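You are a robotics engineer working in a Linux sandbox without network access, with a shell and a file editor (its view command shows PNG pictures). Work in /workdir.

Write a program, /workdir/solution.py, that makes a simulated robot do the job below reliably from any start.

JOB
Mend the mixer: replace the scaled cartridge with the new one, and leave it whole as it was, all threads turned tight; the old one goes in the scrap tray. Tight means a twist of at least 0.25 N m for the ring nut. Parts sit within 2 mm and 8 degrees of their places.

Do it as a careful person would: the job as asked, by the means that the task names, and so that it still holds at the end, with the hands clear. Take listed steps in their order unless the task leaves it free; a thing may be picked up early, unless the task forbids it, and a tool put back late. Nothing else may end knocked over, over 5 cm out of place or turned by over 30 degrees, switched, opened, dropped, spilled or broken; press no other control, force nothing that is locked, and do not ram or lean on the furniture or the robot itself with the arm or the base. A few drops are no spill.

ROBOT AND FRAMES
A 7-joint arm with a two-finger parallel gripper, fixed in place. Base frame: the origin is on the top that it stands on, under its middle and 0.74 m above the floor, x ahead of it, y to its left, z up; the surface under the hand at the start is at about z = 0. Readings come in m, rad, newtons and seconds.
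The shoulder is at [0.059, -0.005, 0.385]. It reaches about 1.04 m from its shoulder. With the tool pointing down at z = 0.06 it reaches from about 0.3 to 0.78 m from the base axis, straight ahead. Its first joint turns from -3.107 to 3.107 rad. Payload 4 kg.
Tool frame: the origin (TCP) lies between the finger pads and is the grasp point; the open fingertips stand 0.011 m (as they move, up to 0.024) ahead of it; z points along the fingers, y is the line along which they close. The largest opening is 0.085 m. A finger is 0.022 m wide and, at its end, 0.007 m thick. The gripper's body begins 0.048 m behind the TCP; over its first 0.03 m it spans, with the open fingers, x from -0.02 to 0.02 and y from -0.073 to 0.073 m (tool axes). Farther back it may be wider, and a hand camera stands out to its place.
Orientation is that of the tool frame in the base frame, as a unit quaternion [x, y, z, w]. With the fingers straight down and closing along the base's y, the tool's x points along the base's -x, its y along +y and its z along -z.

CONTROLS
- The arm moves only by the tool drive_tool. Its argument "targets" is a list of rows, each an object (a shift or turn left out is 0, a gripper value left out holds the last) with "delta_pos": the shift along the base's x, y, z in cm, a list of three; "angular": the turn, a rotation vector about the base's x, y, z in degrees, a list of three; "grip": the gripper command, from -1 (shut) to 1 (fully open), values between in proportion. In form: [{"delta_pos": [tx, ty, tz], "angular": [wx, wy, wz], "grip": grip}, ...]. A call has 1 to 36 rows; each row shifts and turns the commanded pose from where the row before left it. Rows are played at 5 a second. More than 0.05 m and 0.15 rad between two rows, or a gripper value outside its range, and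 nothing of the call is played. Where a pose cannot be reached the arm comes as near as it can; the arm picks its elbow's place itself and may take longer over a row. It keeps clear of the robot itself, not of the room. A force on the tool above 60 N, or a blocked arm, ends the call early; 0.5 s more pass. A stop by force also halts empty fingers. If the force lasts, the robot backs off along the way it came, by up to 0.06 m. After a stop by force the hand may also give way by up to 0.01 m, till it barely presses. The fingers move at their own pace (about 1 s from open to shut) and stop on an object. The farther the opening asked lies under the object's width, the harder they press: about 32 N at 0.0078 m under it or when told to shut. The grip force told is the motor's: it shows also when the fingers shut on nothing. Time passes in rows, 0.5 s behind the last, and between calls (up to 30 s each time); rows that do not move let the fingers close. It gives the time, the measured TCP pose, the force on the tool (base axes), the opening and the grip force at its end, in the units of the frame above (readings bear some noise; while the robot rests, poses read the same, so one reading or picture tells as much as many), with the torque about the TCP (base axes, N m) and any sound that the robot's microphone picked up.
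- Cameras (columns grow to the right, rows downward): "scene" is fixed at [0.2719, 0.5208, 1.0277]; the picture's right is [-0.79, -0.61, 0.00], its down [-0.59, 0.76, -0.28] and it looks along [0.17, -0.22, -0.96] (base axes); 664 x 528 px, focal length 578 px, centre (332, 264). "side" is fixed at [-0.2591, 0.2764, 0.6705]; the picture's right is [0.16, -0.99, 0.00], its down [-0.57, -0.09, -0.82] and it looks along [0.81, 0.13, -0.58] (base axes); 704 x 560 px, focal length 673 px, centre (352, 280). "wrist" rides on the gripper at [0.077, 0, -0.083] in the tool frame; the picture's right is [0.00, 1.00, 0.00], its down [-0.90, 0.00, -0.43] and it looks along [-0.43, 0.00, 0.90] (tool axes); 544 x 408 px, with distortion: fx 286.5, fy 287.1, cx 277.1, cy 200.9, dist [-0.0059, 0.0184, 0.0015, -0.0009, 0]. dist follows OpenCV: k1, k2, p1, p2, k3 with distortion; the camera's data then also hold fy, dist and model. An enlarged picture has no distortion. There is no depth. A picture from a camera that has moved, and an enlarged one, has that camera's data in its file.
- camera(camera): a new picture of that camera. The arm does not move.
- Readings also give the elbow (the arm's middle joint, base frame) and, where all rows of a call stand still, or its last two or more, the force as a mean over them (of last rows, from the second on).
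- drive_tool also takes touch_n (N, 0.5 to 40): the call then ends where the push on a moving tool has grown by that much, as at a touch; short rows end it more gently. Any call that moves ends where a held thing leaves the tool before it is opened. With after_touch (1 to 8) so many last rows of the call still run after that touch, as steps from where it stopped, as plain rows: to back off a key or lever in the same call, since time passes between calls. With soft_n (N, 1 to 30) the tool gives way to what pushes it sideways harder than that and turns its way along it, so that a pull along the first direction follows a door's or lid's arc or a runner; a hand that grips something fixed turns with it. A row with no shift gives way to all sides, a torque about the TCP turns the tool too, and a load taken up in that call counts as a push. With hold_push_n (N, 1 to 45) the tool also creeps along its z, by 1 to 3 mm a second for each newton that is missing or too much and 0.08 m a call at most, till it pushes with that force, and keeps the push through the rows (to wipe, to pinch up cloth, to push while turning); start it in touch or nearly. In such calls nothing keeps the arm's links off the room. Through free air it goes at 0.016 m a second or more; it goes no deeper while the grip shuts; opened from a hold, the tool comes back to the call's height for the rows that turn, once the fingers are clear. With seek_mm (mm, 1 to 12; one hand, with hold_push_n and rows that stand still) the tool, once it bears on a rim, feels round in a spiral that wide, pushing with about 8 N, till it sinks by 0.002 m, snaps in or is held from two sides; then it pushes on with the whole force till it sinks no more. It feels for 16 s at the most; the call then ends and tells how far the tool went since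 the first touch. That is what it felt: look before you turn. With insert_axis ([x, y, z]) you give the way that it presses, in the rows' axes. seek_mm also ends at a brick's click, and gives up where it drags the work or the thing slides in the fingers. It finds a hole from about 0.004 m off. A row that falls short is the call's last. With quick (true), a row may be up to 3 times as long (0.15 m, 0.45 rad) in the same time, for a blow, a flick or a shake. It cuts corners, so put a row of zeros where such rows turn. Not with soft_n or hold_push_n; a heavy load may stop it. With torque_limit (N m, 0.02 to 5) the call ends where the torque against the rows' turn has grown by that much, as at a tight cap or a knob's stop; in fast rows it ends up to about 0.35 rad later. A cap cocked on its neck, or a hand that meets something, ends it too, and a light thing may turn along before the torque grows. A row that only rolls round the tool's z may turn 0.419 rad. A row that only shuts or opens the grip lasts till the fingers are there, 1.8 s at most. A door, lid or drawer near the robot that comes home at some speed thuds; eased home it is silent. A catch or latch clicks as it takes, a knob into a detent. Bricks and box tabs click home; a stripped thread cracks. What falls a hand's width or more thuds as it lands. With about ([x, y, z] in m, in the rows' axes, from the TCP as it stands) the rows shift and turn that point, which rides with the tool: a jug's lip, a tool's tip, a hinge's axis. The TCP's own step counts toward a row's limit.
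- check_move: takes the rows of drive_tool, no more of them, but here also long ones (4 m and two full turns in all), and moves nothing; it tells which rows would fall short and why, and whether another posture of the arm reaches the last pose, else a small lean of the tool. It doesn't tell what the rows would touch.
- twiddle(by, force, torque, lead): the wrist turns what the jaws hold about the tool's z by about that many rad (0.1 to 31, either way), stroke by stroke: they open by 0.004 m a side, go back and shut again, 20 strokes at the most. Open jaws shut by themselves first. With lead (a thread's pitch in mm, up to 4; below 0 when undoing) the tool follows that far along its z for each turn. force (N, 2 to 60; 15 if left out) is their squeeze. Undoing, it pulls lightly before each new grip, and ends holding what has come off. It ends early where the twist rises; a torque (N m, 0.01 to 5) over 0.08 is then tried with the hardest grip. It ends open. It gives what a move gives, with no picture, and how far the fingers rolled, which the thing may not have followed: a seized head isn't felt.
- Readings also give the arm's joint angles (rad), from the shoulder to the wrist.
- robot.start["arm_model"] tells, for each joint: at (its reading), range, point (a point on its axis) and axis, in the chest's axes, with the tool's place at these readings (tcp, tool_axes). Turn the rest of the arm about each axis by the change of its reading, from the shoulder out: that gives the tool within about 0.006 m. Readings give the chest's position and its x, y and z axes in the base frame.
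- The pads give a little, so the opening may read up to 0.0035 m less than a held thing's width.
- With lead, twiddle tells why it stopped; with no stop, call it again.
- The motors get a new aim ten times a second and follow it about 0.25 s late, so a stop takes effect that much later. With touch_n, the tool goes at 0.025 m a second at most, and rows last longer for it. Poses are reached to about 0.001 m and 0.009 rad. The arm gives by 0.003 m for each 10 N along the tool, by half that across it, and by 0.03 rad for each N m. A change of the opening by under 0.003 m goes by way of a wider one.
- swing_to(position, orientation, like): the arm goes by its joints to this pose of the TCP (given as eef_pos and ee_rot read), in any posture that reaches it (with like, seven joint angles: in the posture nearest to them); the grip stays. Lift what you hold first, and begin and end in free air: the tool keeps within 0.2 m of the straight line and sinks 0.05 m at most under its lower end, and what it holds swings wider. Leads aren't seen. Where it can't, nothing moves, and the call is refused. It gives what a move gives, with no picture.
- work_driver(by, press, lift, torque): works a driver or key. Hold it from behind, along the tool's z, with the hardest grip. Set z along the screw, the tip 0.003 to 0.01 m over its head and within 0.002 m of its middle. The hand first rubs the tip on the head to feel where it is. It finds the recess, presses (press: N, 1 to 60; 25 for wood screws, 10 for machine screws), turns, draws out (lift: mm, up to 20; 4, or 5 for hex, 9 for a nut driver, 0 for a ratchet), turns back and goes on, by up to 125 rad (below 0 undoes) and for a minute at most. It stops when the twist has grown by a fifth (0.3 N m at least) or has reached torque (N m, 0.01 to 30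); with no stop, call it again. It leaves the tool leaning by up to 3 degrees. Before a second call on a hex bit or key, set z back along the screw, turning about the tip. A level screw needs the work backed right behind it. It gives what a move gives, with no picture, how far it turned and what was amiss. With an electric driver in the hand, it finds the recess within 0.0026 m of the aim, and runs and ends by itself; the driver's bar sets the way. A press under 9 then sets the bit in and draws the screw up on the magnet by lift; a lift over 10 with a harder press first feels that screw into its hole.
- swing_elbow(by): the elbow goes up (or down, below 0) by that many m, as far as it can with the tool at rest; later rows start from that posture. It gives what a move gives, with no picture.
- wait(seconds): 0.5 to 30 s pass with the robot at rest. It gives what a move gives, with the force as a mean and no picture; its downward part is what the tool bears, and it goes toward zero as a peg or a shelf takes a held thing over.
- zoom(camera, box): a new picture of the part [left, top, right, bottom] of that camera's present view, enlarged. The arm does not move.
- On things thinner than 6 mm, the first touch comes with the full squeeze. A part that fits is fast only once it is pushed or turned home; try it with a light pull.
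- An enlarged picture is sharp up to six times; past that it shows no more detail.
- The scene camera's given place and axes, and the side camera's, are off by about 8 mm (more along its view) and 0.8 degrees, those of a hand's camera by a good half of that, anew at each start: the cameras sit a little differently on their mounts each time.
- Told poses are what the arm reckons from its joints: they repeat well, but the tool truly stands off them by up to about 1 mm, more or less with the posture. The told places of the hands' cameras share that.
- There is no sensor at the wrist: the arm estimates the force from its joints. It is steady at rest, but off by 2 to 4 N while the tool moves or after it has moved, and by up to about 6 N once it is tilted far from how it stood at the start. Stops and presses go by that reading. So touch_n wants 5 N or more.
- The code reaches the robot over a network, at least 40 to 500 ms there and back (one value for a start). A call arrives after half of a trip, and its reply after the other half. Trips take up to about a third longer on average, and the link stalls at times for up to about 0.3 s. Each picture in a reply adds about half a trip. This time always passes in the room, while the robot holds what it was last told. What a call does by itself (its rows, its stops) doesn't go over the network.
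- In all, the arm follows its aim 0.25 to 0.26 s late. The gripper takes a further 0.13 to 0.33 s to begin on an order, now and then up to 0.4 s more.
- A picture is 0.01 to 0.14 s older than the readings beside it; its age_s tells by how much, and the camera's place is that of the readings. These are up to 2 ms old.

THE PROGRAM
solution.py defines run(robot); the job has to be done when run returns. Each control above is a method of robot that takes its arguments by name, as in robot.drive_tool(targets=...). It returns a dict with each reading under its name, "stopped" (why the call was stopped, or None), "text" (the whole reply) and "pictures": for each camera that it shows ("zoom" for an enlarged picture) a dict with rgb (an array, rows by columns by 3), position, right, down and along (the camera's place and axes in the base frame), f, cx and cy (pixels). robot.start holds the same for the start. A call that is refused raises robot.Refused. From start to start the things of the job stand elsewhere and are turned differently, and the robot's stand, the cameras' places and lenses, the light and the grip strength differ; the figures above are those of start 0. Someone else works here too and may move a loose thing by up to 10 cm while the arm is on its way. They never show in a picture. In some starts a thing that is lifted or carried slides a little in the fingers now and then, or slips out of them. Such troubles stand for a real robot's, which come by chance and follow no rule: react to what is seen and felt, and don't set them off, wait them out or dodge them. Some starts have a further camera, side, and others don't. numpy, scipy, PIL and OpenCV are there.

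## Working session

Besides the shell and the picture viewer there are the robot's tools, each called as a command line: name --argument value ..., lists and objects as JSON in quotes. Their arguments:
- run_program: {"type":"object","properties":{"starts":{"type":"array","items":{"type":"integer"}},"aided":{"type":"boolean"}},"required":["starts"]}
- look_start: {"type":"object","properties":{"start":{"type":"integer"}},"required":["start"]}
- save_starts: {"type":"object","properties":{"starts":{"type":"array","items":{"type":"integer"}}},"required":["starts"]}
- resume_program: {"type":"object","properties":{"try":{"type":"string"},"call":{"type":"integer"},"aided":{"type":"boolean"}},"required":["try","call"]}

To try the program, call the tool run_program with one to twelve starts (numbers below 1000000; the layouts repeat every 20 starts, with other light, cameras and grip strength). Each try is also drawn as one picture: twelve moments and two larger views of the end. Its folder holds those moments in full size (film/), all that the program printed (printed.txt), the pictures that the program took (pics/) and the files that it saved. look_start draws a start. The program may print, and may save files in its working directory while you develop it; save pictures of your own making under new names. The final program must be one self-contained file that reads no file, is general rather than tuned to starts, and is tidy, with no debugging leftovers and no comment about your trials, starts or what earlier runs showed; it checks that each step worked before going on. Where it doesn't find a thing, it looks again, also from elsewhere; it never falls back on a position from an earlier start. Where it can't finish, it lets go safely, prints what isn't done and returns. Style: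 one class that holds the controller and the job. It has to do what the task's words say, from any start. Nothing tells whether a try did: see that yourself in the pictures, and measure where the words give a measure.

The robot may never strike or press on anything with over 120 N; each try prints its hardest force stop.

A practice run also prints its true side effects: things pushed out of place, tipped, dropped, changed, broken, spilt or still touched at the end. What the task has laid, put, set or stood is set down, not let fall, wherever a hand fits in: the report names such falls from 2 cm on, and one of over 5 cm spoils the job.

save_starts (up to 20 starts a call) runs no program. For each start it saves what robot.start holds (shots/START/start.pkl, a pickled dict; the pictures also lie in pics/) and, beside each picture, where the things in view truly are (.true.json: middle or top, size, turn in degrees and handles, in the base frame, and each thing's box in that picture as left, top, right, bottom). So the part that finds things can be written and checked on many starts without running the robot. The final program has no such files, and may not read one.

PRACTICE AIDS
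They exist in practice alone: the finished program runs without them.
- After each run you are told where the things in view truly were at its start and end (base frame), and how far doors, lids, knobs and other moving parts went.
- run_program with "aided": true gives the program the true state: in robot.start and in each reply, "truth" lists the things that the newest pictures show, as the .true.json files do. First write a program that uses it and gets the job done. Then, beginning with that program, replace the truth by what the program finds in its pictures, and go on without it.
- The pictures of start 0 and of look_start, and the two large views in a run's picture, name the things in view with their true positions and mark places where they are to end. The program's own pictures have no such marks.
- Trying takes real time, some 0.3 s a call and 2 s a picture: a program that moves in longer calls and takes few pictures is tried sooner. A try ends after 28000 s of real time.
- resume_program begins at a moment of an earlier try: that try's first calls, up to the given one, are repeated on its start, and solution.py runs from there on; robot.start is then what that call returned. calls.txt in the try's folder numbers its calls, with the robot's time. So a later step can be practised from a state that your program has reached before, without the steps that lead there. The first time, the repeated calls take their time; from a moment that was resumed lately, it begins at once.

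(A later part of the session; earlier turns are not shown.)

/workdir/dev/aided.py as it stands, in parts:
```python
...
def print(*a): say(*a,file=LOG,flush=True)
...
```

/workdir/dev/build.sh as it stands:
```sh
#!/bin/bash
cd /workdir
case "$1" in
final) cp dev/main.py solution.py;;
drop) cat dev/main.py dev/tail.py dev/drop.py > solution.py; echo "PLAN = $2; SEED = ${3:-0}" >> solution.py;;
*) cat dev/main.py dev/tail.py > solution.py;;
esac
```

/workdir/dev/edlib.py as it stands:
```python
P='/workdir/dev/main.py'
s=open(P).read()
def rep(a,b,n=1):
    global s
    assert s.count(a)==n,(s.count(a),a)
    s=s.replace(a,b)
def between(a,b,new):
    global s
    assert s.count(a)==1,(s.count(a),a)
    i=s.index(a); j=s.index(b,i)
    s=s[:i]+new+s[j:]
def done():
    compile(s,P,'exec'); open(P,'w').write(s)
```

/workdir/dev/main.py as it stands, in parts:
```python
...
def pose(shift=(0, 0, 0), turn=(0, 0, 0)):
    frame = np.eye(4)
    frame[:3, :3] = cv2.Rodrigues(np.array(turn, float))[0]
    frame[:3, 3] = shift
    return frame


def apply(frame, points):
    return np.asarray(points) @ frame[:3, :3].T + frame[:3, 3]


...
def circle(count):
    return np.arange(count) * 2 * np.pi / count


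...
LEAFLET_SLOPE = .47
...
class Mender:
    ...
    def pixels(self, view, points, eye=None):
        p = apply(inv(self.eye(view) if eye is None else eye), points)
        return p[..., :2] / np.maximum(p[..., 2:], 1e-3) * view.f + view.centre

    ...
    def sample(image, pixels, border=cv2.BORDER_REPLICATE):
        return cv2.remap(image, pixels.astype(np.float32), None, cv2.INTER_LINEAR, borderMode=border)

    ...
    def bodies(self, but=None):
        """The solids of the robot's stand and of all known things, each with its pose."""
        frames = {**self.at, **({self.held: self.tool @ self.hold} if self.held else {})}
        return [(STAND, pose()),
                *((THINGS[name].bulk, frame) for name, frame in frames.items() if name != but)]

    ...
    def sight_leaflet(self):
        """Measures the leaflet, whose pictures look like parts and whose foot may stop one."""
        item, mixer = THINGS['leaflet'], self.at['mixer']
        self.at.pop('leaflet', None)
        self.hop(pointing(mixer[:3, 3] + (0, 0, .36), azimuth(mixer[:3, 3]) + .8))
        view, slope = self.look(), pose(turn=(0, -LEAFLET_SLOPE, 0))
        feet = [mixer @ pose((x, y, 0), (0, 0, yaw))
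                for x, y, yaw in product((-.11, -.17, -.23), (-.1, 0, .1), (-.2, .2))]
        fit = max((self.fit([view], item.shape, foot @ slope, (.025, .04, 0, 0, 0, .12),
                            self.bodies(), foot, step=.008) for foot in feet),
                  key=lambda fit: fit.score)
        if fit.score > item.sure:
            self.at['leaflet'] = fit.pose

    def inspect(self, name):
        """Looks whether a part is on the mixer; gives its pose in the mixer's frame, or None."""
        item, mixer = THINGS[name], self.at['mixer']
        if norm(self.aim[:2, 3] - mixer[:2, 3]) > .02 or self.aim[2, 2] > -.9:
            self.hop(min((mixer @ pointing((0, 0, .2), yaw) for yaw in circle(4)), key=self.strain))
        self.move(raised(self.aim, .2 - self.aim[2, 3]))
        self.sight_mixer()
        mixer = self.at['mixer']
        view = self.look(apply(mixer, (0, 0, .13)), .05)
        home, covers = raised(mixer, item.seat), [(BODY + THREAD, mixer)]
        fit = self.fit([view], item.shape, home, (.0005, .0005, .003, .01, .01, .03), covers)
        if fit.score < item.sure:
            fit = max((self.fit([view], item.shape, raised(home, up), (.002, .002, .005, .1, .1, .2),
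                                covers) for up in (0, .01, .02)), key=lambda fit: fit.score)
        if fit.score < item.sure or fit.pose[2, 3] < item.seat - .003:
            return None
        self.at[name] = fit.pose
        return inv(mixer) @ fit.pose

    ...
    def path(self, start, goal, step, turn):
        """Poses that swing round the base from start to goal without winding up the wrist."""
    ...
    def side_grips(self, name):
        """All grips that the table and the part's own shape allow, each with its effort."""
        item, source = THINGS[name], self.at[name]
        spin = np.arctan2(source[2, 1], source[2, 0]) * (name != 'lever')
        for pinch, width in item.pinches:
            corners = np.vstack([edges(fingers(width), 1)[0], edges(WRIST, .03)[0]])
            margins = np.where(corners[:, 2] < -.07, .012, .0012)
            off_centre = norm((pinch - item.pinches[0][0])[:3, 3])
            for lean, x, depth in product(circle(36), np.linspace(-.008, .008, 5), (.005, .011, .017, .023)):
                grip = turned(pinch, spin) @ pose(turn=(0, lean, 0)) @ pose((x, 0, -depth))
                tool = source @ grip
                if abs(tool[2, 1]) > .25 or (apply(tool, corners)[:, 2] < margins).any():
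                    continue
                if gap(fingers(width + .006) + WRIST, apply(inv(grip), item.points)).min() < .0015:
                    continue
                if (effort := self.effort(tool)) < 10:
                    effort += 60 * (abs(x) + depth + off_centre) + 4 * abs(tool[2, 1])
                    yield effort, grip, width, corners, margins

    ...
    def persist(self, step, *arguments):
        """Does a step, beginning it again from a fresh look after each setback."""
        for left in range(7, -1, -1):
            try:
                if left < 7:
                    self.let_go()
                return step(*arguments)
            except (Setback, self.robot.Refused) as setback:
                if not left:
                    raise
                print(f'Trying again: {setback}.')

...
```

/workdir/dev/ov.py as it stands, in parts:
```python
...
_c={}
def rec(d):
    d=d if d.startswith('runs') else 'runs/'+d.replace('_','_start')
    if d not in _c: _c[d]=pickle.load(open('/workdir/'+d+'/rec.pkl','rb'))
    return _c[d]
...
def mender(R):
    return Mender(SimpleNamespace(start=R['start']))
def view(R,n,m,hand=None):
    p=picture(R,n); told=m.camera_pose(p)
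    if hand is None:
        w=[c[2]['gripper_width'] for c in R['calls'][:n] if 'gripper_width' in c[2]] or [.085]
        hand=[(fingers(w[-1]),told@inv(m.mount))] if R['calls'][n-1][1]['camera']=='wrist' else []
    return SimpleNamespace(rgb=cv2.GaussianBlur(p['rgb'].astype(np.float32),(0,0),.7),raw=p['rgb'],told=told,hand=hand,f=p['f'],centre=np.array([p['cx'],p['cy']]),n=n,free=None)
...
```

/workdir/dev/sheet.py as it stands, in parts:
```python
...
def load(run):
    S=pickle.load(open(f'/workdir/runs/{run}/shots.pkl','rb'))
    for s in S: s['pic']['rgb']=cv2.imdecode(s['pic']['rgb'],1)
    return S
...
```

View /workdir/pics/o.png

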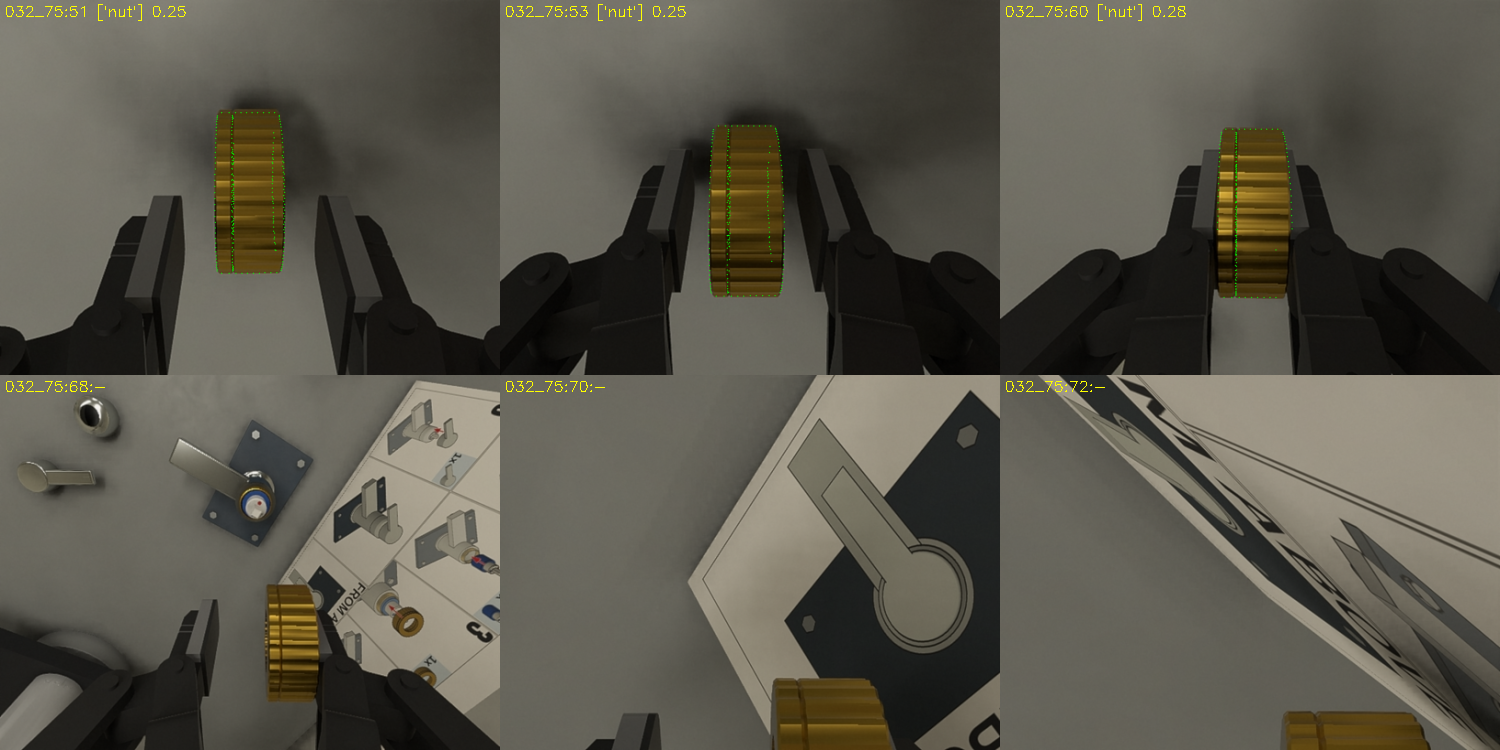

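```bash
cd /workdir; export OMP_NUM_THREADS=1; python - <<'E'
import pickle,numpy as np
b=pickle.load(open('runs/032_start75/rec.pkl','rb')); last=None
for n,(k,a,r) in enumerate(b['calls'],1):
    for t in r.get('truth') or []:
        if t['name']=='leaflet':
            c=(t['centre'],t['yaw'])
            if c!=last: print(n,c)
            last=c
E
grep -n 'sight_leaflet' runs/032_start75/log.txt | grep FIT | awk '{print $3,$6}' | sort -k1,1n -k2,2r | awk '!s[$1]++' | head -20; grep -E "force on|leant|blocked" runs/032_start75/log.txt | cut -c1-120 | head
```

```text
2 ([0.583, -0.36, 0.133], -179.0)
71 ([0.567, -0.398, 0.133], -171.0)
3 score=0.261
40 score=0.272
67 score=0.234
155 score=0.279
211 score=0.282
264 score=0.278
318 score=0.268
376 score=0.274
446 score=0.324
489 score=0.323
34 lower<take_off<set_up t=483.2 p=[0.4015 0.1599 0.0253] psi=-58.9 lean=0.3 F=[-0.4, -1.1, 0.8] Tz=0.2 w=0.0469 q=[ 0.4
62 lower<set_up<pick t=540.4 p=[0.6746 0.0597 0.0284] psi=-0.0 lean=0.3 F=[-0.7, 0.1, 0.0] Tz=0.28 w=0.0157 q=[ 0.01  1.
440 lower<set_up<pick t=1401.6 p=[0.6767 0.1344 0.0308] psi=89.8 lean=70.2 F=[2.1, 2.1, 1.8] Tz=0.68 w=0.0465 q=[-0.27  
470 lower<set_up<pick t=1470.4 p=[0.6773 0.1338 0.0248] psi=89.8 lean=60.5 F=[1.2, 0.0, 1.4] Tz=0.3 w=0.0465 q=[-0.24  1
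574 press_home<seat<put_on t=1693.1 p=[ 0.5493 -0.1416  0.1401] psi=-14.7 lean=0.4 F=[0.8, -0.1, -1.9] Tz=0.15 w=0.0514 
575 press_home<seat<put_on t=1694.8 p=[ 0.5496 -0.1413  0.1401] psi=-14.6 lean=0.3 F=[1.2, 1.7, 1.1] Tz=0.15 w=0.0514 q=
```

```bash
cd /workdir; export OMP_NUM_THREADS=1; grep -E 'FIT (3|40|67|155) sight_leaflet' runs/032_start75/log.txt | awk '{print $2,$5,$6,$7,$8,$9}' | sort -k1,1n -k2,2r | awk 's[$1]++<3'; python dev/ov.py pics/o.png 3 600 032_75:40 032_75:67 032_75:155
```

```text
3 score=0.261 at=[ 0.581 -0.2649 0.
3 score=0.260 at=[ 0.5811 -0.265 0.
3 score=0.258 at=[ 0.5811 -0.2651 0.
40 score=0.272 at=[ 0.5811 -0.2648 0.
40 score=0.272 at=[ 0.5811 -0.265 0.
40 score=0.271 at=[ 0.5812 -0.2649 0.
67 score=0.234 at=[ 0.6414 -0.4216 0.
67 score=0.234 at=[ 0.642 -0.4218 0.
67 score=0.207 at=[ 0.5817 -0.2647 0.
155 score=0.279 at=[ 0.5525 -0.3047 0.
155 score=0.275 at=[ 0.5527 -0.3046 0.
155 score=0.269 at=[ 0.5526 -0.3044 0.
```

View /workdir/pics/o.png

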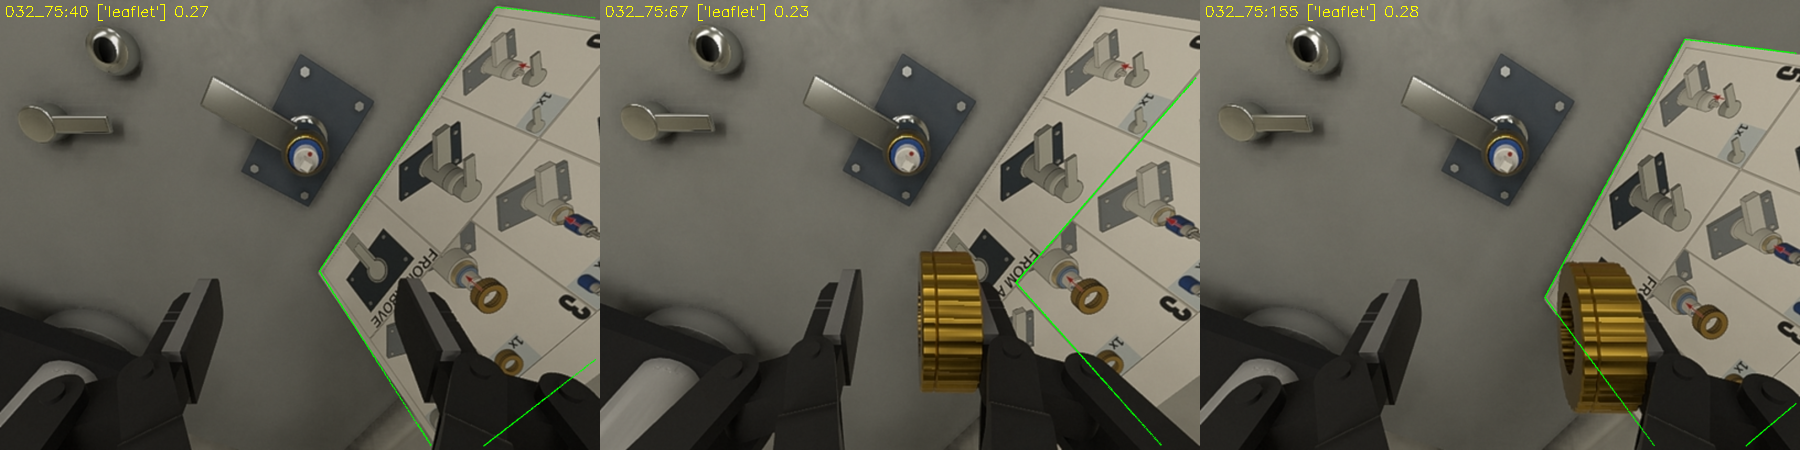

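```bash
cd /workdir; export OMP_NUM_THREADS=1; cat > /tmp/lf.py <<'E'
import sys,glob,collections; sys.path.insert(0,'/workdir/dev')
from ov import *
import ov
rows=[]
for d in sorted(glob.glob('/workdir/runs/02[4589]_start*'))+sorted(glob.glob('/workdir/runs/03[02]_start*')):
    d=d[9:]; R=rec(d); m=mender(R)
    F=[f for f in R['fits'] if f['who'].startswith('sight_leaflet')]
    for n in sorted({f['views'][0] for f in F})[:6]:
        tr=[t for t in R['calls'][n-1][2].get('truth') or [] if t['name']=='leaflet']
        v=view(R,n,m); G=[f for f in F if f['views'][0]==n]; m.trim=inv(v.told)@G[0]['eyes'][0]; seen=[]
        best=max(f['score'] for f in G)
        for f in sorted(G,key=lambda f:-f['score']):
            if f['score']<.14 or any(norm(f['pose']-s)<.02 for s in seen): continue
            seen.append(f['pose'])
            err=norm((apply(f['pose'],(0,0,.1485))-tr[0]['centre'])[:2]) if tr else np.nan
            ys=np.linspace(-.2,.2,21); foot=f['pose']@pose(turn=(0,LEAFLET_SLOPE,0))
            a=m.sample(v.rgb,m.pixels(v,apply(f['pose'],[(0,y,.012) for y in ys]))[None])[0].mean(1)
            b=m.sample(v.rgb,m.pixels(v,apply(foot,[(.02,y,0) for y in ys]))[None])[0].mean(1)
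            rows.append((d[5:],n,f['score'],f['score']==best,err,np.median(a)/np.median(b)))
    ov._c.clear()
import pickle; pickle.dump(rows,open('/tmp/lf.pkl','wb'))
T=np.array([r[2:] for r in rows],float)
for lab,sel in (('true',T[:,2]<.03),('false',T[:,2]>=.03),('notruth',np.isnan(T[:,2]))):
    if sel.any(): print(lab,sel.sum(),'best',T[sel,1].sum(),'score',np.percentile(T[sel,0],[0,5,50,95,100]).round(2),'ratio',np.percentile(T[sel,3],[0,5,50,95,100]).round(2))
for r in rows:
    if r[4]>=.03 and (r[3] or (r[5]>1.15 and r[2]>.17)): print(r[0],r[1],np.round(r[2:],3))
E
python /tmp/lf.py
```

```text
true 145 best 111.0 score [0.14 0.19 0.28 0.41 0.41] ratio [0.85 0.87 1.53 1.64 1.73]
false 767 best 6.0 score [0.14 0.14 0.18 0.27 0.36] ratio [0.56 0.75 1.09 1.58 1.67]
024_start44 61 [0.171 0.    0.098 1.579]
024_start44 96 [0.172 0.    0.097 1.579]
024_start44 96 [0.171 0.    0.046 1.608]
024_start44 165 [0.182 0.    0.075 1.633]
024_start44 210 [0.185 0.    0.098 1.632]
024_start45 25 [0.213 0.    0.208 1.324]
024_start45 25 [0.187 0.    0.044 1.52 ]
024_start45 35 [0.218 0.    0.208 1.332]
024_start45 35 [0.172 0.    0.136 1.33 ]
024_start45 35 [0.17  0.    0.078 1.354]
024_start46 21 [0.19  0.    0.227 1.535]
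024_start46 21 [0.188 0.    0.243 1.452]
024_start46 21 [0.177 0.    0.116 1.488]
024_start49 189 [0.215 0.    0.228 1.237]
024_start49 189 [0.199 0.    0.111 1.527]
024_start49 189 [0.171 0.    0.117 1.479]
024_start49 219 [0.201 0.    0.111 1.524]
024_start49 219 [0.191 0.    0.228 1.309]
024_start49 219 [0.174 0.    0.079 1.486]
024_start49 342 [0.207 0.    0.228 1.184]
024_start49 342 [0.206 0.    0.111 1.517]
024_start49 342 [0.172 0.    0.116 1.451]
024_start49 361 [0.212 0.    0.228 1.273]
024_start49 361 [0.196 0.    0.111 1.519]
024_start49 382 [0.214 0.    0.228 1.285]
024_start49 382 [0.204 0.    0.111 1.519]
024_start49 382 [0.17  0.    0.079 1.478]
024_start49 406 [0.206 0.    0.228 1.209]
024_start49 406 [0.201 0.    0.111 1.514]
024_start51 21 [0.28  0.    0.115 1.578]
024_start51 21 [0.243 0.    0.16  1.39 ]
024_start53 190 [0.215 0.    0.112 1.544]
024_start53 190 [0.198 0.    0.136 1.428]
025_start14 37 [0.181 0.    0.113 1.498]
025_start14 102 [0.176 0.    0.113 1.473]
025_start14 123 [0.182 0.    0.113 1.487]
025_start14 153 [0.181 0.    0.113 1.48 ]
025_start14 212 [0.184 0.    0.112 1.503]
025_start5 36 [0.214 0.    0.099 1.42 ]
025_start5 36 [0.204 0.    0.143 1.162]
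025_start5 36 [0.201 0.    0.045 1.58 ]
025_start5 36 [0.187 0.    0.202 1.267]
025_start5 55 [0.216 0.    0.099 1.426]
025_start5 55 [0.204 0.    0.143 1.152]
025_start5 55 [0.196 0.    0.046 1.565]
025_start5 55 [0.195 0.    0.076 1.466]
025_start5 55 [0.176 0.    0.203 1.218]
025_start5 96 [0.204 0.    0.076 1.488]
025_start5 96 [0.203 0.    0.107 1.385]
025_start5 96 [0.181 0.    0.212 1.295]
025_start5 121 [0.207 0.    0.076 1.431]
025_start5 121 [0.18  0.    0.182 1.316]
025_start5 208 [0.203 0.    0.045 1.594]
025_start5 208 [0.197 0.    0.143 1.383]
025_start5 208 [0.196 0.    0.108 1.417]
025_start5 208 [0.192 0.    0.135 1.412]
025_start5 230 [0.22  0.    0.099 1.436]
025_start5 230 [0.193 0.    0.078 1.452]
025_start7 21 [0.213 0.    0.112 1.572]
025_start7 21 [0.194 0.    0.114 1.489]
025_start7 21 [0.182 0.    0.078 1.495]
025_start7 21 [0.171 0.    0.134 1.168]
025_start7 46 [0.203 0.    0.113 1.562]
025_start7 46 [0.202 0.    0.204 1.153]
025_start7 46 [0.19  0.    0.077 1.494]
025_start7 109 [0.209 0.    0.112 1.588]
025_start7 109 [0.187 0.    0.077 1.528]
025_start7 134 [0.213 0.    0.113 1.573]
025_start7 134 [0.198 0.    0.185 1.155]
025_start7 134 [0.188 0.    0.18  1.16 ]
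025_start7 134 [0.185 0.    0.078 1.507]
025_start7 134 [0.178 0.    0.114 1.512]
025_start7 194 [0.202 0.    0.204 1.172]
025_start7 194 [0.196 0.    0.113 1.564]
025_start7 194 [0.187 0.    0.077 1.499]
025_start7 279 [0.206 0.    0.113 1.605]
025_start7 279 [0.184 0.    0.078 1.522]
025_start8 38 [0.245 0.    0.165 1.558]
025_start8 103 [0.348 0.    0.073 1.507]
025_start8 103 [0.27  0.    0.117 1.574]
025_start8 103 [0.251 0.    0.164 1.585]
025_start8 129 [0.28  0.    0.111 1.63 ]
025_start8 129 [0.249 0.    0.132 1.632]
025_start8 129 [0.241 0.    0.163 1.608]
025_start8 156 [0.254 0.    0.164 1.613]
025_start8 156 [0.241 0.    0.138 1.595]
025_start8 177 [0.269 0.    0.117 1.584]
025_start8 177 [0.255 0.    0.164 1.599]
025_start8 186 [0.273 0.    0.114 1.608]
025_start8 186 [0.245 0.    0.164 1.6  ]
025_start9 82 [0.18  0.    0.078 1.433]
025_start9 109 [0.182 0.    0.228 1.192]
025_start9 184 [0.194 0.    0.113 1.497]
025_start9 184 [0.178 0.    0.078 1.44 ]
025_start9 184 [0.177 0.    0.228 1.195]
025_start9 279 [0.191 0.    0.115 1.436]
025_start9 279 [0.184 0.    0.077 1.442]
028_start57 236 [0.19  0.    0.056 1.564]
028_start58 18 [0.257 1.    0.03  1.53 ]
028_start61 22 [0.217 0.    0.075 1.621]
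028_start61 22 [0.193 0.    0.096 1.594]
028_start61 22 [0.192 0.    0.075 1.598]
028_start61 22 [0.19  0.    0.056 1.619]
028_start61 146 [0.234 0.    0.075 1.645]
028_start61 146 [0.214 0.    0.097 1.617]
028_start61 146 [0.203 0.    0.075 1.667]
028_start61 146 [0.18  0.    0.133 1.573]
028_start64 237 [0.175 0.    0.1   1.566]
028_start64 237 [0.171 0.    0.046 1.556]
028_start67 112 [0.22  1.    0.149 1.039]
028_start67 112 [0.193 0.    0.208 1.168]
028_start67 112 [0.189 0.    0.112 1.561]
028_start67 298 [0.225 1.    0.149 1.052]
028_start67 298 [0.189 0.    0.112 1.555]
028_start67 298 [0.171 0.    0.114 1.484]
029_start14 37 [0.179 0.    0.111 1.509]
029_start14 62 [0.189 0.    0.11  1.54 ]
029_start14 134 [0.18  0.    0.11  1.514]
029_start14 157 [0.178 0.    0.111 1.519]
029_start14 198 [0.182 0.    0.114 1.484]
029_start14 261 [0.185 0.    0.113 1.504]
029_start5 36 [0.201 0.    0.107 1.384]
029_start5 36 [0.197 0.    0.078 1.488]
029_start5 36 [0.197 0.    0.135 1.358]
029_start5 81 [0.209 0.    0.106 1.412]
029_start5 81 [0.204 0.    0.113 1.565]
029_start5 81 [0.195 0.    0.078 1.441]
029_start5 81 [0.184 0.    0.135 1.387]
029_start5 104 [0.209 0.    0.113 1.57 ]
029_start5 104 [0.193 0.    0.078 1.434]
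029_start5 104 [0.19  0.    0.136 1.384]
029_start5 129 [0.23  0.    0.098 1.579]
029_start5 129 [0.208 0.    0.144 1.209]
029_start5 129 [0.183 0.    0.194 1.32 ]
029_start5 157 [0.204 0.    0.076 1.49 ]
029_start5 157 [0.185 0.    0.193 1.347]
029_start5 197 [0.185 0.    0.192 1.333]
029_start7 21 [0.221 0.    0.113 1.597]
029_start7 21 [0.19  0.    0.114 1.501]
029_start7 21 [0.189 0.    0.077 1.51 ]
029_start7 49 [0.216 0.    0.204 1.169]
029_start7 49 [0.2   0.    0.113 1.56 ]
029_start7 49 [0.191 0.    0.077 1.505]
029_start7 49 [0.174 0.    0.073 1.588]
029_start7 68 [0.207 0.    0.113 1.557]
029_start7 68 [0.188 0.    0.077 1.495]
029_start7 68 [0.177 0.    0.114 1.488]
029_start7 95 [0.199 0.    0.113 1.557]
029_start7 95 [0.185 0.    0.077 1.5  ]
029_start7 165 [0.203 0.    0.113 1.56 ]
029_start7 165 [0.193 0.    0.077 1.535]
029_start7 191 [0.216 0.    0.193 1.339]
029_start7 191 [0.199 0.    0.113 1.521]
029_start7 191 [0.173 0.    0.079 1.52 ]
029_start8 39 [0.338 0.    0.073 1.485]
029_start8 39 [0.284 0.    0.073 1.571]
029_start8 39 [0.269 0.    0.161 1.545]
029_start8 39 [0.262 0.    0.115 1.596]
029_start8 66 [0.267 0.    0.164 1.565]
029_start8 66 [0.261 0.    0.114 1.586]
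029_start8 92 [0.264 0.    0.115 1.606]
029_start8 92 [0.259 0.    0.165 1.561]
029_start8 144 [0.275 0.    0.117 1.604]
029_start8 144 [0.258 0.    0.164 1.594]
029_start8 167 [0.267 0.    0.116 1.577]
029_start8 167 [0.259 0.    0.164 1.591]
029_start8 195 [0.282 0.    0.112 1.627]
029_start8 195 [0.265 0.    0.164 1.608]
029_start9 40 [0.181 0.    0.078 1.414]
029_start9 67 [0.183 0.    0.114 1.476]
029_start9 67 [0.179 0.    0.228 1.237]
029_start9 67 [0.178 0.    0.078 1.42 ]
029_start9 178 [0.202 0.    0.115 1.479]
029_start9 178 [0.178 0.    0.078 1.421]
029_start9 206 [0.192 0.    0.115 1.468]
029_start9 206 [0.171 0.    0.078 1.434]
029_start9 229 [0.184 0.    0.228 1.217]
030_start69 21 [0.186 0.    0.116 1.545]
030_start69 21 [0.182 0.    0.076 1.441]
030_start69 21 [0.18  0.    0.227 1.209]
030_start74 21 [0.176 0.    0.075 1.464]
030_start74 154 [0.191 0.    0.115 1.539]
030_start74 154 [0.174 0.    0.146 1.254]
030_start75 153 [0.206 0.    0.135 1.497]
030_start75 153 [0.203 0.    0.114 1.523]
030_start75 195 [0.202 0.    0.113 1.509]
030_start75 195 [0.2   0.    0.123 1.457]
030_start75 195 [0.198 0.    0.099 1.514]
030_start75 208 [0.211 0.    0.097 1.508]
030_start75 208 [0.203 0.    0.113 1.534]
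030_start75 208 [0.186 0.    0.074 1.523]
030_start75 223 [0.212 0.    0.098 1.513]
030_start75 223 [0.194 0.    0.113 1.526]
030_start75 223 [0.183 0.    0.074 1.526]
030_start75 238 [0.197 0.    0.099 1.513]
030_start75 238 [0.196 0.    0.114 1.501]
030_start75 252 [0.206 0.    0.098 1.532]
030_start75 252 [0.199 0.    0.114 1.513]
030_start78 168 [0.247 1.    0.119 0.982]
030_start78 289 [0.256 1.    0.119 0.979]
030_start79 180 [0.278 0.    0.077 1.663]
030_start79 180 [0.269 0.    0.098 1.609]
030_start79 180 [0.254 0.    0.155 1.672]
032_start75 3 [0.215 0.    0.16  1.462]
032_start75 3 [0.205 0.    0.124 1.425]
032_start75 3 [0.198 0.    0.113 1.518]
032_start75 40 [0.209 0.    0.113 1.526]
032_start75 40 [0.206 0.    0.098 1.52 ]
032_start75 67 [0.234 1.    0.142 1.046]
032_start75 67 [0.205 0.    0.095 1.502]
032_start75 67 [0.203 0.    0.115 1.482]
032_start75 67 [0.189 0.    0.115 1.446]
032_start75 67 [0.181 0.    0.051 1.48 ]
032_start75 155 [0.22  0.    0.113 1.472]
032_start75 155 [0.206 0.    0.118 1.369]
032_start75 155 [0.187 0.    0.074 1.547]
032_start75 211 [0.216 0.    0.114 1.5  ]
032_start75 211 [0.205 0.    0.117 1.379]
032_start75 264 [0.221 0.    0.114 1.476]
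032_start75 264 [0.214 0.    0.163 1.364]
032_start75 264 [0.198 0.    0.119 1.368]
```

```bash
cd /workdir; export OMP_NUM_THREADS=1; cat > /tmp/e.py <<'E'
import sys; sys.path.insert(0,'/workdir/dev')
from edlib import *
between('''        fit = max((self.fit([view], item.shape, foot @ slope''','''    def inspect''','''        fits = [self.fit([view], item.shape, foot @ slope, (.025, .04, 0, 0, 0, .12),
                         self.bodies(), foot, step=.008) for foot in feet]

        def merit(fit):
            """Printed lines fit as well as the foot, but have the same paper on both sides."""
            line = np.linspace((0, -.2, 0), (0, .2, 0), 21)
            strips = apply(fit.pose, [line + (0, 0, .012), line + slope[0, :3] * .02])
            paper, table = np.median(self.sample(view.rgb, self.pixels(view, strips)), axis=1) + 8
            return fit.score * np.clip(np.abs(np.log(paper / table)).max() / .15, .5, 1)

        fit = max(fits, key=merit)
        if merit(fit) > item.sure:
            self.at['leaflet'] = fit.pose

''')
rep('''            for lean, x, depth in product(circle(36), np.linspace(-.008, .008, 5), (.005, .011, .017, .023)):
''','''            # A pad that lay in the middle of a hollow end would wedge in it.
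            depths = (.017, .023) if abs(pinch[2, 1]) > .5 else (.005, .011, .017, .023)
            for lean, x, depth in product(circle(36), np.linspace(-.008, .008, 5), depths):
''')
done()
E
python /tmp/e.py; cat > /tmp/lf2.py <<'E'
import sys,glob,collections; sys.path.insert(0,'/workdir/dev')
from ov import *
import ov
C=collections.Counter(); E=[]
print((pose(turn=(0,LEAFLET_SLOPE,0))@[1,0,0,0])[:3], pose(turn=(0,-LEAFLET_SLOPE,0))[0,:3])
for d in sorted(glob.glob('/workdir/runs/02[4589]_start*'))+sorted(glob.glob('/workdir/runs/03[02]_start*')):
    d=d[9:]; R=rec(d); m=mender(R)
    F=[f for f in R['fits'] if f['who'].startswith('sight_leaflet')]
    for n in sorted({f['views'][0] for f in F})[:6]:
        tr=[t for t in R['calls'][n-1][2].get('truth') or [] if t['name']=='leaflet']
        v=view(R,n,m); G=[f for f in F if f['views'][0]==n]; m.trim=inv(v.told)@G[0]['eyes'][0]
        it=iter(G); m.at={'mixer':pose((.5,0,0))}; m.hop=lambda *a: 0; m.look=lambda: v; m.fit=lambda *a,**k: SimpleNamespace(**next(it))
        m.sight_leaflet()
        if 'leaflet' not in m.at: C['none']+=1; print(d,n,'none',max(g['score'] for g in G)); continue
        err=norm((apply(m.at['leaflet'],(0,0,.1485))-tr[0]['centre'])[:2]); E.append(err); C[bool(err<.02)]+=1
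        if err>.02: print(d,n,err)
    ov._c.clear()
print(C,np.percentile(E,[50,90,100]))
E
python /tmp/lf2.py | tail -25
```

```text
runs/029_start9 138 0.027191612270932402
runs/029_start9 178 0.027508860346626685
runs/029_start9 206 0.027355145626632837
runs/029_start9 229 0.027416418165501895
runs/030_start69 21 0.02649991078858267
runs/030_start74 21 0.028199731523073864
runs/030_start74 154 0.027806331963940827
runs/030_start75 153 0.028021087858831565
runs/030_start75 195 0.027810608977407072
runs/030_start75 208 0.027842369066665134
runs/030_start75 223 0.027885705621485637
runs/030_start75 238 0.02764355074883746
runs/030_start75 252 0.027880797389099335
runs/030_start77 21 0.028623332231391862
runs/030_start77 37 0.02880697414414988
runs/030_start78 168 0.028944679012752106
runs/030_start78 289 0.029064525586958642
runs/030_start79 180 0.025903537232506817
runs/032_start75 3 0.027842486423125565
runs/032_start75 40 0.02773166762315857
runs/032_start75 67 0.028084728187720967
runs/032_start75 155 0.027204678295527373
runs/032_start75 211 0.027489610478837433
runs/032_start75 264 0.027310948053761414
Counter({False: 117}) [0.02720468 0.02788658 0.0300569 ]
```

```bash
cd /workdir; cp dev/main.py dev/main_v6.py; dev/build.sh drop "dict(new=1,lever=1,dome=2,nut=2,old=2)" 7; sed -i 's/for left in range(7, -1, -1)/for left in range(3, -1, -1)/; s/if left < 7:/if left < 3:/' solution.py; grep -n 'left' solution.py | head
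```

```text
852:        if self.held and ('left the tool' in stop or self.width < self.grip.width - .004):
1069:            """The hand's pose there and, for a part left on its side, that of the next grip."""
1457:        for left in range(3, -1, -1):
1459:                if left < 3:
1463:                if not left:
```

run_program --starts '[5,7,8,11,14,17]' --aided true

```text
start 5: the program ran to its end; ended at 711 s after 253 calls; force stops 0; side effects: none; picture: runs/033_start5/film.png
truly, at the start (base frame, m): new cartridge middle [0.187, -0.21, 0.04], turned 148.0 degrees; tap lever middle [0.349, -0.429, 0.146], turned 135.0 degrees; dome cover middle [0.325, -0.452, 0.114], turned 135.0 degrees; mixer scrap top [0.545, -0.615, 0.004], turned 135.0 degrees; leaflet middle [0.127, -0.597, 0.133], turned 142.0 degrees
truly, at the end (base frame, m): new cartridge middle [0.301, -0.581, 0.017], turned 67.0 degrees; tap lever middle [0.531, -0.315, 0.016], turned 128.0 degrees; dome cover middle [0.325, -0.452, 0.114], turned 135.0 degrees; scaled cartridge middle [0.325, -0.452, 0.115], turned 135.0 degrees; mixer scrap top [0.541, -0.631, 0.004], turned 139.0 degrees; scrap tray middle [0.541, -0.631, 0.018], turned 139.0 degrees
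Trying again: the fingers missed the new cartridge.
Trying again: the fingers missed the new cartridge.
Trying again: the fingers missed the new cartridge.
RECOVERED new False calls 35-129 tilt now 92
Trying again: the lever slipped out.
Trying again: the lever slipped out.
Trying again: the lever slipped out.
CRASH ion.py", line 895, in move
    stop = self.drive(rows[i:i + 36], **limit)
  File "solution.py", line 843, in drive
    return self.follow(self.robot.drive_tool(targets=rows, **options))
           ~~~~~~~~~~~^^^^^^^^^^^^^^^^^^^^^^^^^^^^^^^^^^^^^^^^^^^^^^^^
  File "solution.py", line 857, in follow
    raise Setback(f'the {THINGS[name].title} slipped out')
<run_path>.Setback: the lever slipped out

start 7: the program ran to its end; ended at 2301 s after 900 calls; force stops 0; side effects: mixer nut on the floor; mixer lever on the floor; picture: runs/033_start7/film.png
truly, at the start (base frame, m): new cartridge middle [0.349, 0.145, 0.04], turned -157.0 degrees; tap lever middle [0.49, -0.146, 0.146], turned 135.0 degrees; dome cover middle [0.467, -0.17, 0.114], turned 135.0 degrees; mixer scrap top [0.686, -0.332, 0.004], turned 135.0 degrees; leaflet middle [0.32, -0.301, 0.133], turned 136.0 degrees
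truly, at the end (base frame, m): new cartridge middle [0.684, -0.034, 0.04], turned -171.0 degrees; tap lever middle [0.702, 0.849, -0.721], turned -60.0 degrees; dome cover middle [0.589, 0.095, 0.016], turned 134.0 degrees; scaled cartridge middle [0.489, 0.019, 0.04], turned 90.0 degrees; mixer scrap top [0.691, -0.339, 0.004], turned 134.0 degrees; leaflet middle [0.32, -0.301, 0.133], turned 136.0 degrees
Trying again: the new cartridge slipped out.
RECOVERED new True calls 97-135 tilt now 0
Trying again: the lever slipped out.
Trying again: the lever slipped out.
Trying again: the lever slipped out.
Trying again: the lever is not to be seen.
RECOVERED lever False calls 195-413 tilt now 90
RECOVERED dome True calls 448-467 tilt now 0
RECOVERED dome True calls 481-549 tilt now 0
Trying again: the ring nut is not to be seen.
Trying again: the ring nut is not to be seen.
Trying again: the ring nut is not to be seen.
RECOVERED nut False calls 617-717 tilt now 90
Trying again: the scaled cartridge slipped out.
RECOVERED old True calls 796-828 tilt now 0
RECOVERED old True calls 842-900 tilt now 0

start 8: the program ran to its end; ended at 1433 s after 626 calls; force stops 0; side effects: mixer lever was dropped, not set down; mixer nut was dropped, not set down; picture: runs/033_start8/film.png
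truly, at the start (base frame, m): new cartridge middle [0.226, 0.805, 0.04], turned 21.0 degrees; tap lever middle [0.244, 0.55, 0.146], turned 90.0 degrees; dome cover middle [0.21, 0.55, 0.114], turned 90.0 degrees; mixer scrap top [0.25, 0.28, 0.004], turned 90.0 degrees; leaflet middle [-0.042, 0.566, 0.133], turned 81.0 degrees
truly, at the end (base frame, m): new cartridge middle [0.399, 0.376, 0.04], turned 128.0 degrees; tap lever middle [0.351, 0.454, 0.016], turned -95.0 degrees; ring nut middle [0.402, 0.26, 0.009], turned 47.0 degrees; dome cover middle [0.511, 0.324, 0.016], turned 141.0 degrees; scaled cartridge middle [0.48, 0.557, 0.04], turned -142.0 degrees; mixer scrap top [0.25, 0.28, 0.004], turned 90.0 degrees; scrap tray middle [0.25, 0.28, 0.018], turned 90.0 degrees
RECOVERED new True calls 36-70 tilt now 0
RECOVERED lever True calls 106-113 tilt now 0
RECOVERED dome True calls 148-217 tilt now 0
RECOVERED dome True calls 231-319 tilt now 0
RECOVERED nut True calls 383-394 tilt now 0
RECOVERED nut True calls 417-485 tilt now 0
RECOVERED old True calls 515-553 tilt now 0
RECOVERED old True calls 567-626 tilt now 0

start 11: the program ran to its end; ended at 1800 s after 847 calls; force stops 0; side effects: mixer nut on the floor; picture: runs/033_start11/film.png
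truly, at the start (base frame, m): new cartridge middle [0.311, -0.028, 0.04], turned -10.0 degrees; tap lever middle [0.45, -0.057, 0.146], turned 180.0 degrees; dome cover middle [0.45, -0.09, 0.114], turned 180.0 degrees; mixer scrap top [0.72, -0.05, 0.004], turned 180.0 degrees; leaflet middle [0.448, -0.385, 0.133], turned 176.0 degrees
truly, at the end (base frame, m): new cartridge middle [0.776, 0.053, 0.017], turned 147.0 degrees; tap lever middle [0.532, 0.135, 0.016], turned -17.0 degrees; dome cover middle [0.41, 0.227, 0.016], turned -112.0 degrees; scaled cartridge middle [0.741, 0.201, 0.04], turned 95.0 degrees; mixer scrap top [0.72, -0.05, 0.004], turned 180.0 degrees; scrap tray middle [0.72, -0.05, 0.018], turned 180.0 degrees
RECOVERED new True calls 38-70 tilt now 0
Trying again: the lever is no longer where it was.
Trying again: the lever slipped out.
Trying again: the lever slipped out.
RECOVERED lever True calls 158-292 tilt now 0
RECOVERED dome True calls 325-387 tilt now 0
Trying again: the dome cover slipped out.
RECOVERED dome True calls 401-501 tilt now 0
Trying again: the ring nut is not to be seen.
Trying again: the ring nut is not to be seen.
Trying again: the ring nut is not to be seen.
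RECOVERED nut False calls 568-660 tilt now 0
RECOVERED old True calls 691-747 tilt now 0
Trying again: the scaled cartridge slipped out.
RECOVERED old True calls 761-847 tilt now 0

start 14: the program ran to its end; ended at 1385 s after 710 calls; force stops 0; side effects: mixer nut was dropped, not set down; mixer lever was dropped, not set down; picture: runs/033_start14/film.png
truly, at the start (base frame, m): new cartridge middle [0.222, 0.178, 0.04], turned -50.0 degrees; tap lever middle [0.358, 0.349, 0.146], turned -135.0 degrees; dome cover middle [0.382, 0.325, 0.114], turned -135.0 degrees; mixer scrap top [0.545, 0.544, 0.004], turned -135.0 degrees
truly, at the end (base frame, m): new cartridge middle [0.249, 0.552, 0.04], turned -36.0 degrees; tap lever middle [0.204, 0.33, 0.016], turned 93.0 degrees; ring nut middle [0.045, 0.403, 0.009], turned 37.0 degrees; dome cover middle [0.135, 0.466, 0.016], turned 26.0 degrees; scaled cartridge middle [0.333, 0.62, 0.04], turned 146.0 degrees; mixer scrap top [0.545, 0.544, 0.004], turned -135.0 degrees; scrap tray middle [0.545, 0.544, 0.018], turned -135.0 degrees
RECOVERED new True calls 35-69 tilt now 0
RECOVERED lever True calls 104-112 tilt now 0
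Trying again: the dome cover slipped out.
Trying again: the dome cover slipped out.
RECOVERED dome True calls 251-268 tilt now 0
Trying again: row 1 steps farther than a row can; nothing moved.
RECOVERED dome True calls 282-349 tilt now 0
RECOVERED nut True calls 417-479 tilt now 0
RECOVERED nut True calls 493-524 tilt now 0
Trying again: the scaled cartridge slipped out.
Trying again: the scaled cartridge slipped out.
Trying again: the fingers missed the scaled cartridge.
RECOVERED old True calls 608-658 tilt now 0
RECOVERED old True calls 671-701 tilt now 0

start 17: the program ran to its end; ended at 1721 s after 904 calls; force stops 0; side effects: none; picture: runs/033_start17/film.png
truly, at the start (base frame, m): new cartridge middle [0.191, 0.313, 0.04], turned 108.0 degrees; tap lever middle [0.156, 0.55, 0.146], turned -90.0 degrees; dome cover middle [0.19, 0.55, 0.114], turned -90.0 degrees; mixer scrap top [0.15, 0.82, 0.004], turned -90.0 degrees; leaflet middle [0.401, 0.675, 0.133], turned -99.0 degrees
truly, at the end (base frame, m): new cartridge middle [-0.061, 0.581, 0.04], turned -96.0 degrees; tap lever middle [-0.097, 0.37, 0.016], turned -116.0 degrees; ring nut middle [0.059, 0.379, 0.009], turned -29.0 degrees; dome cover middle [-0.1, 0.138, 0.016], turned 93.0 degrees; scaled cartridge middle [0.186, 0.354, 0.04], turned 33.0 degrees; mixer scrap top [0.151, 0.823, 0.004], turned -91.0 degrees; leaflet middle [0.401, 0.675, 0.133], turned -99.0 degrees
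RECOVERED new True calls 35-93 tilt now 0
Trying again: the fingers met something on their way to the lever.
Trying again: the lever slipped out.
RECOVERED lever True calls 129-215 tilt now 0
Trying again: the dome cover slipped out.
RECOVERED dome True calls 326-390 tilt now 0
RECOVERED dome True calls 404-445 tilt now 0
Trying again: the arm did not get there (out of reach).
Trying again: the ring nut slipped out.
Trying again: the ring nut slipped out.
Trying again: the ring nut slipped out.
RECOVERED nut True calls 639-646 tilt now 0
RECOVERED nut True calls 661-723 tilt now 0
Trying again: the scaled cartridge found no footing.
Trying again: the scaled cartridge found no footing.
Trying again: the scaled cartridge slipped out.
RECOVERED old True calls 753-812 tilt now 0
Trying again: the scaled cartridge slipped out.
RECOVERED old True calls 847-888 tilt now 0
```

```bash
cd /workdir; dev/build.sh final
```

```text
(no output)
```

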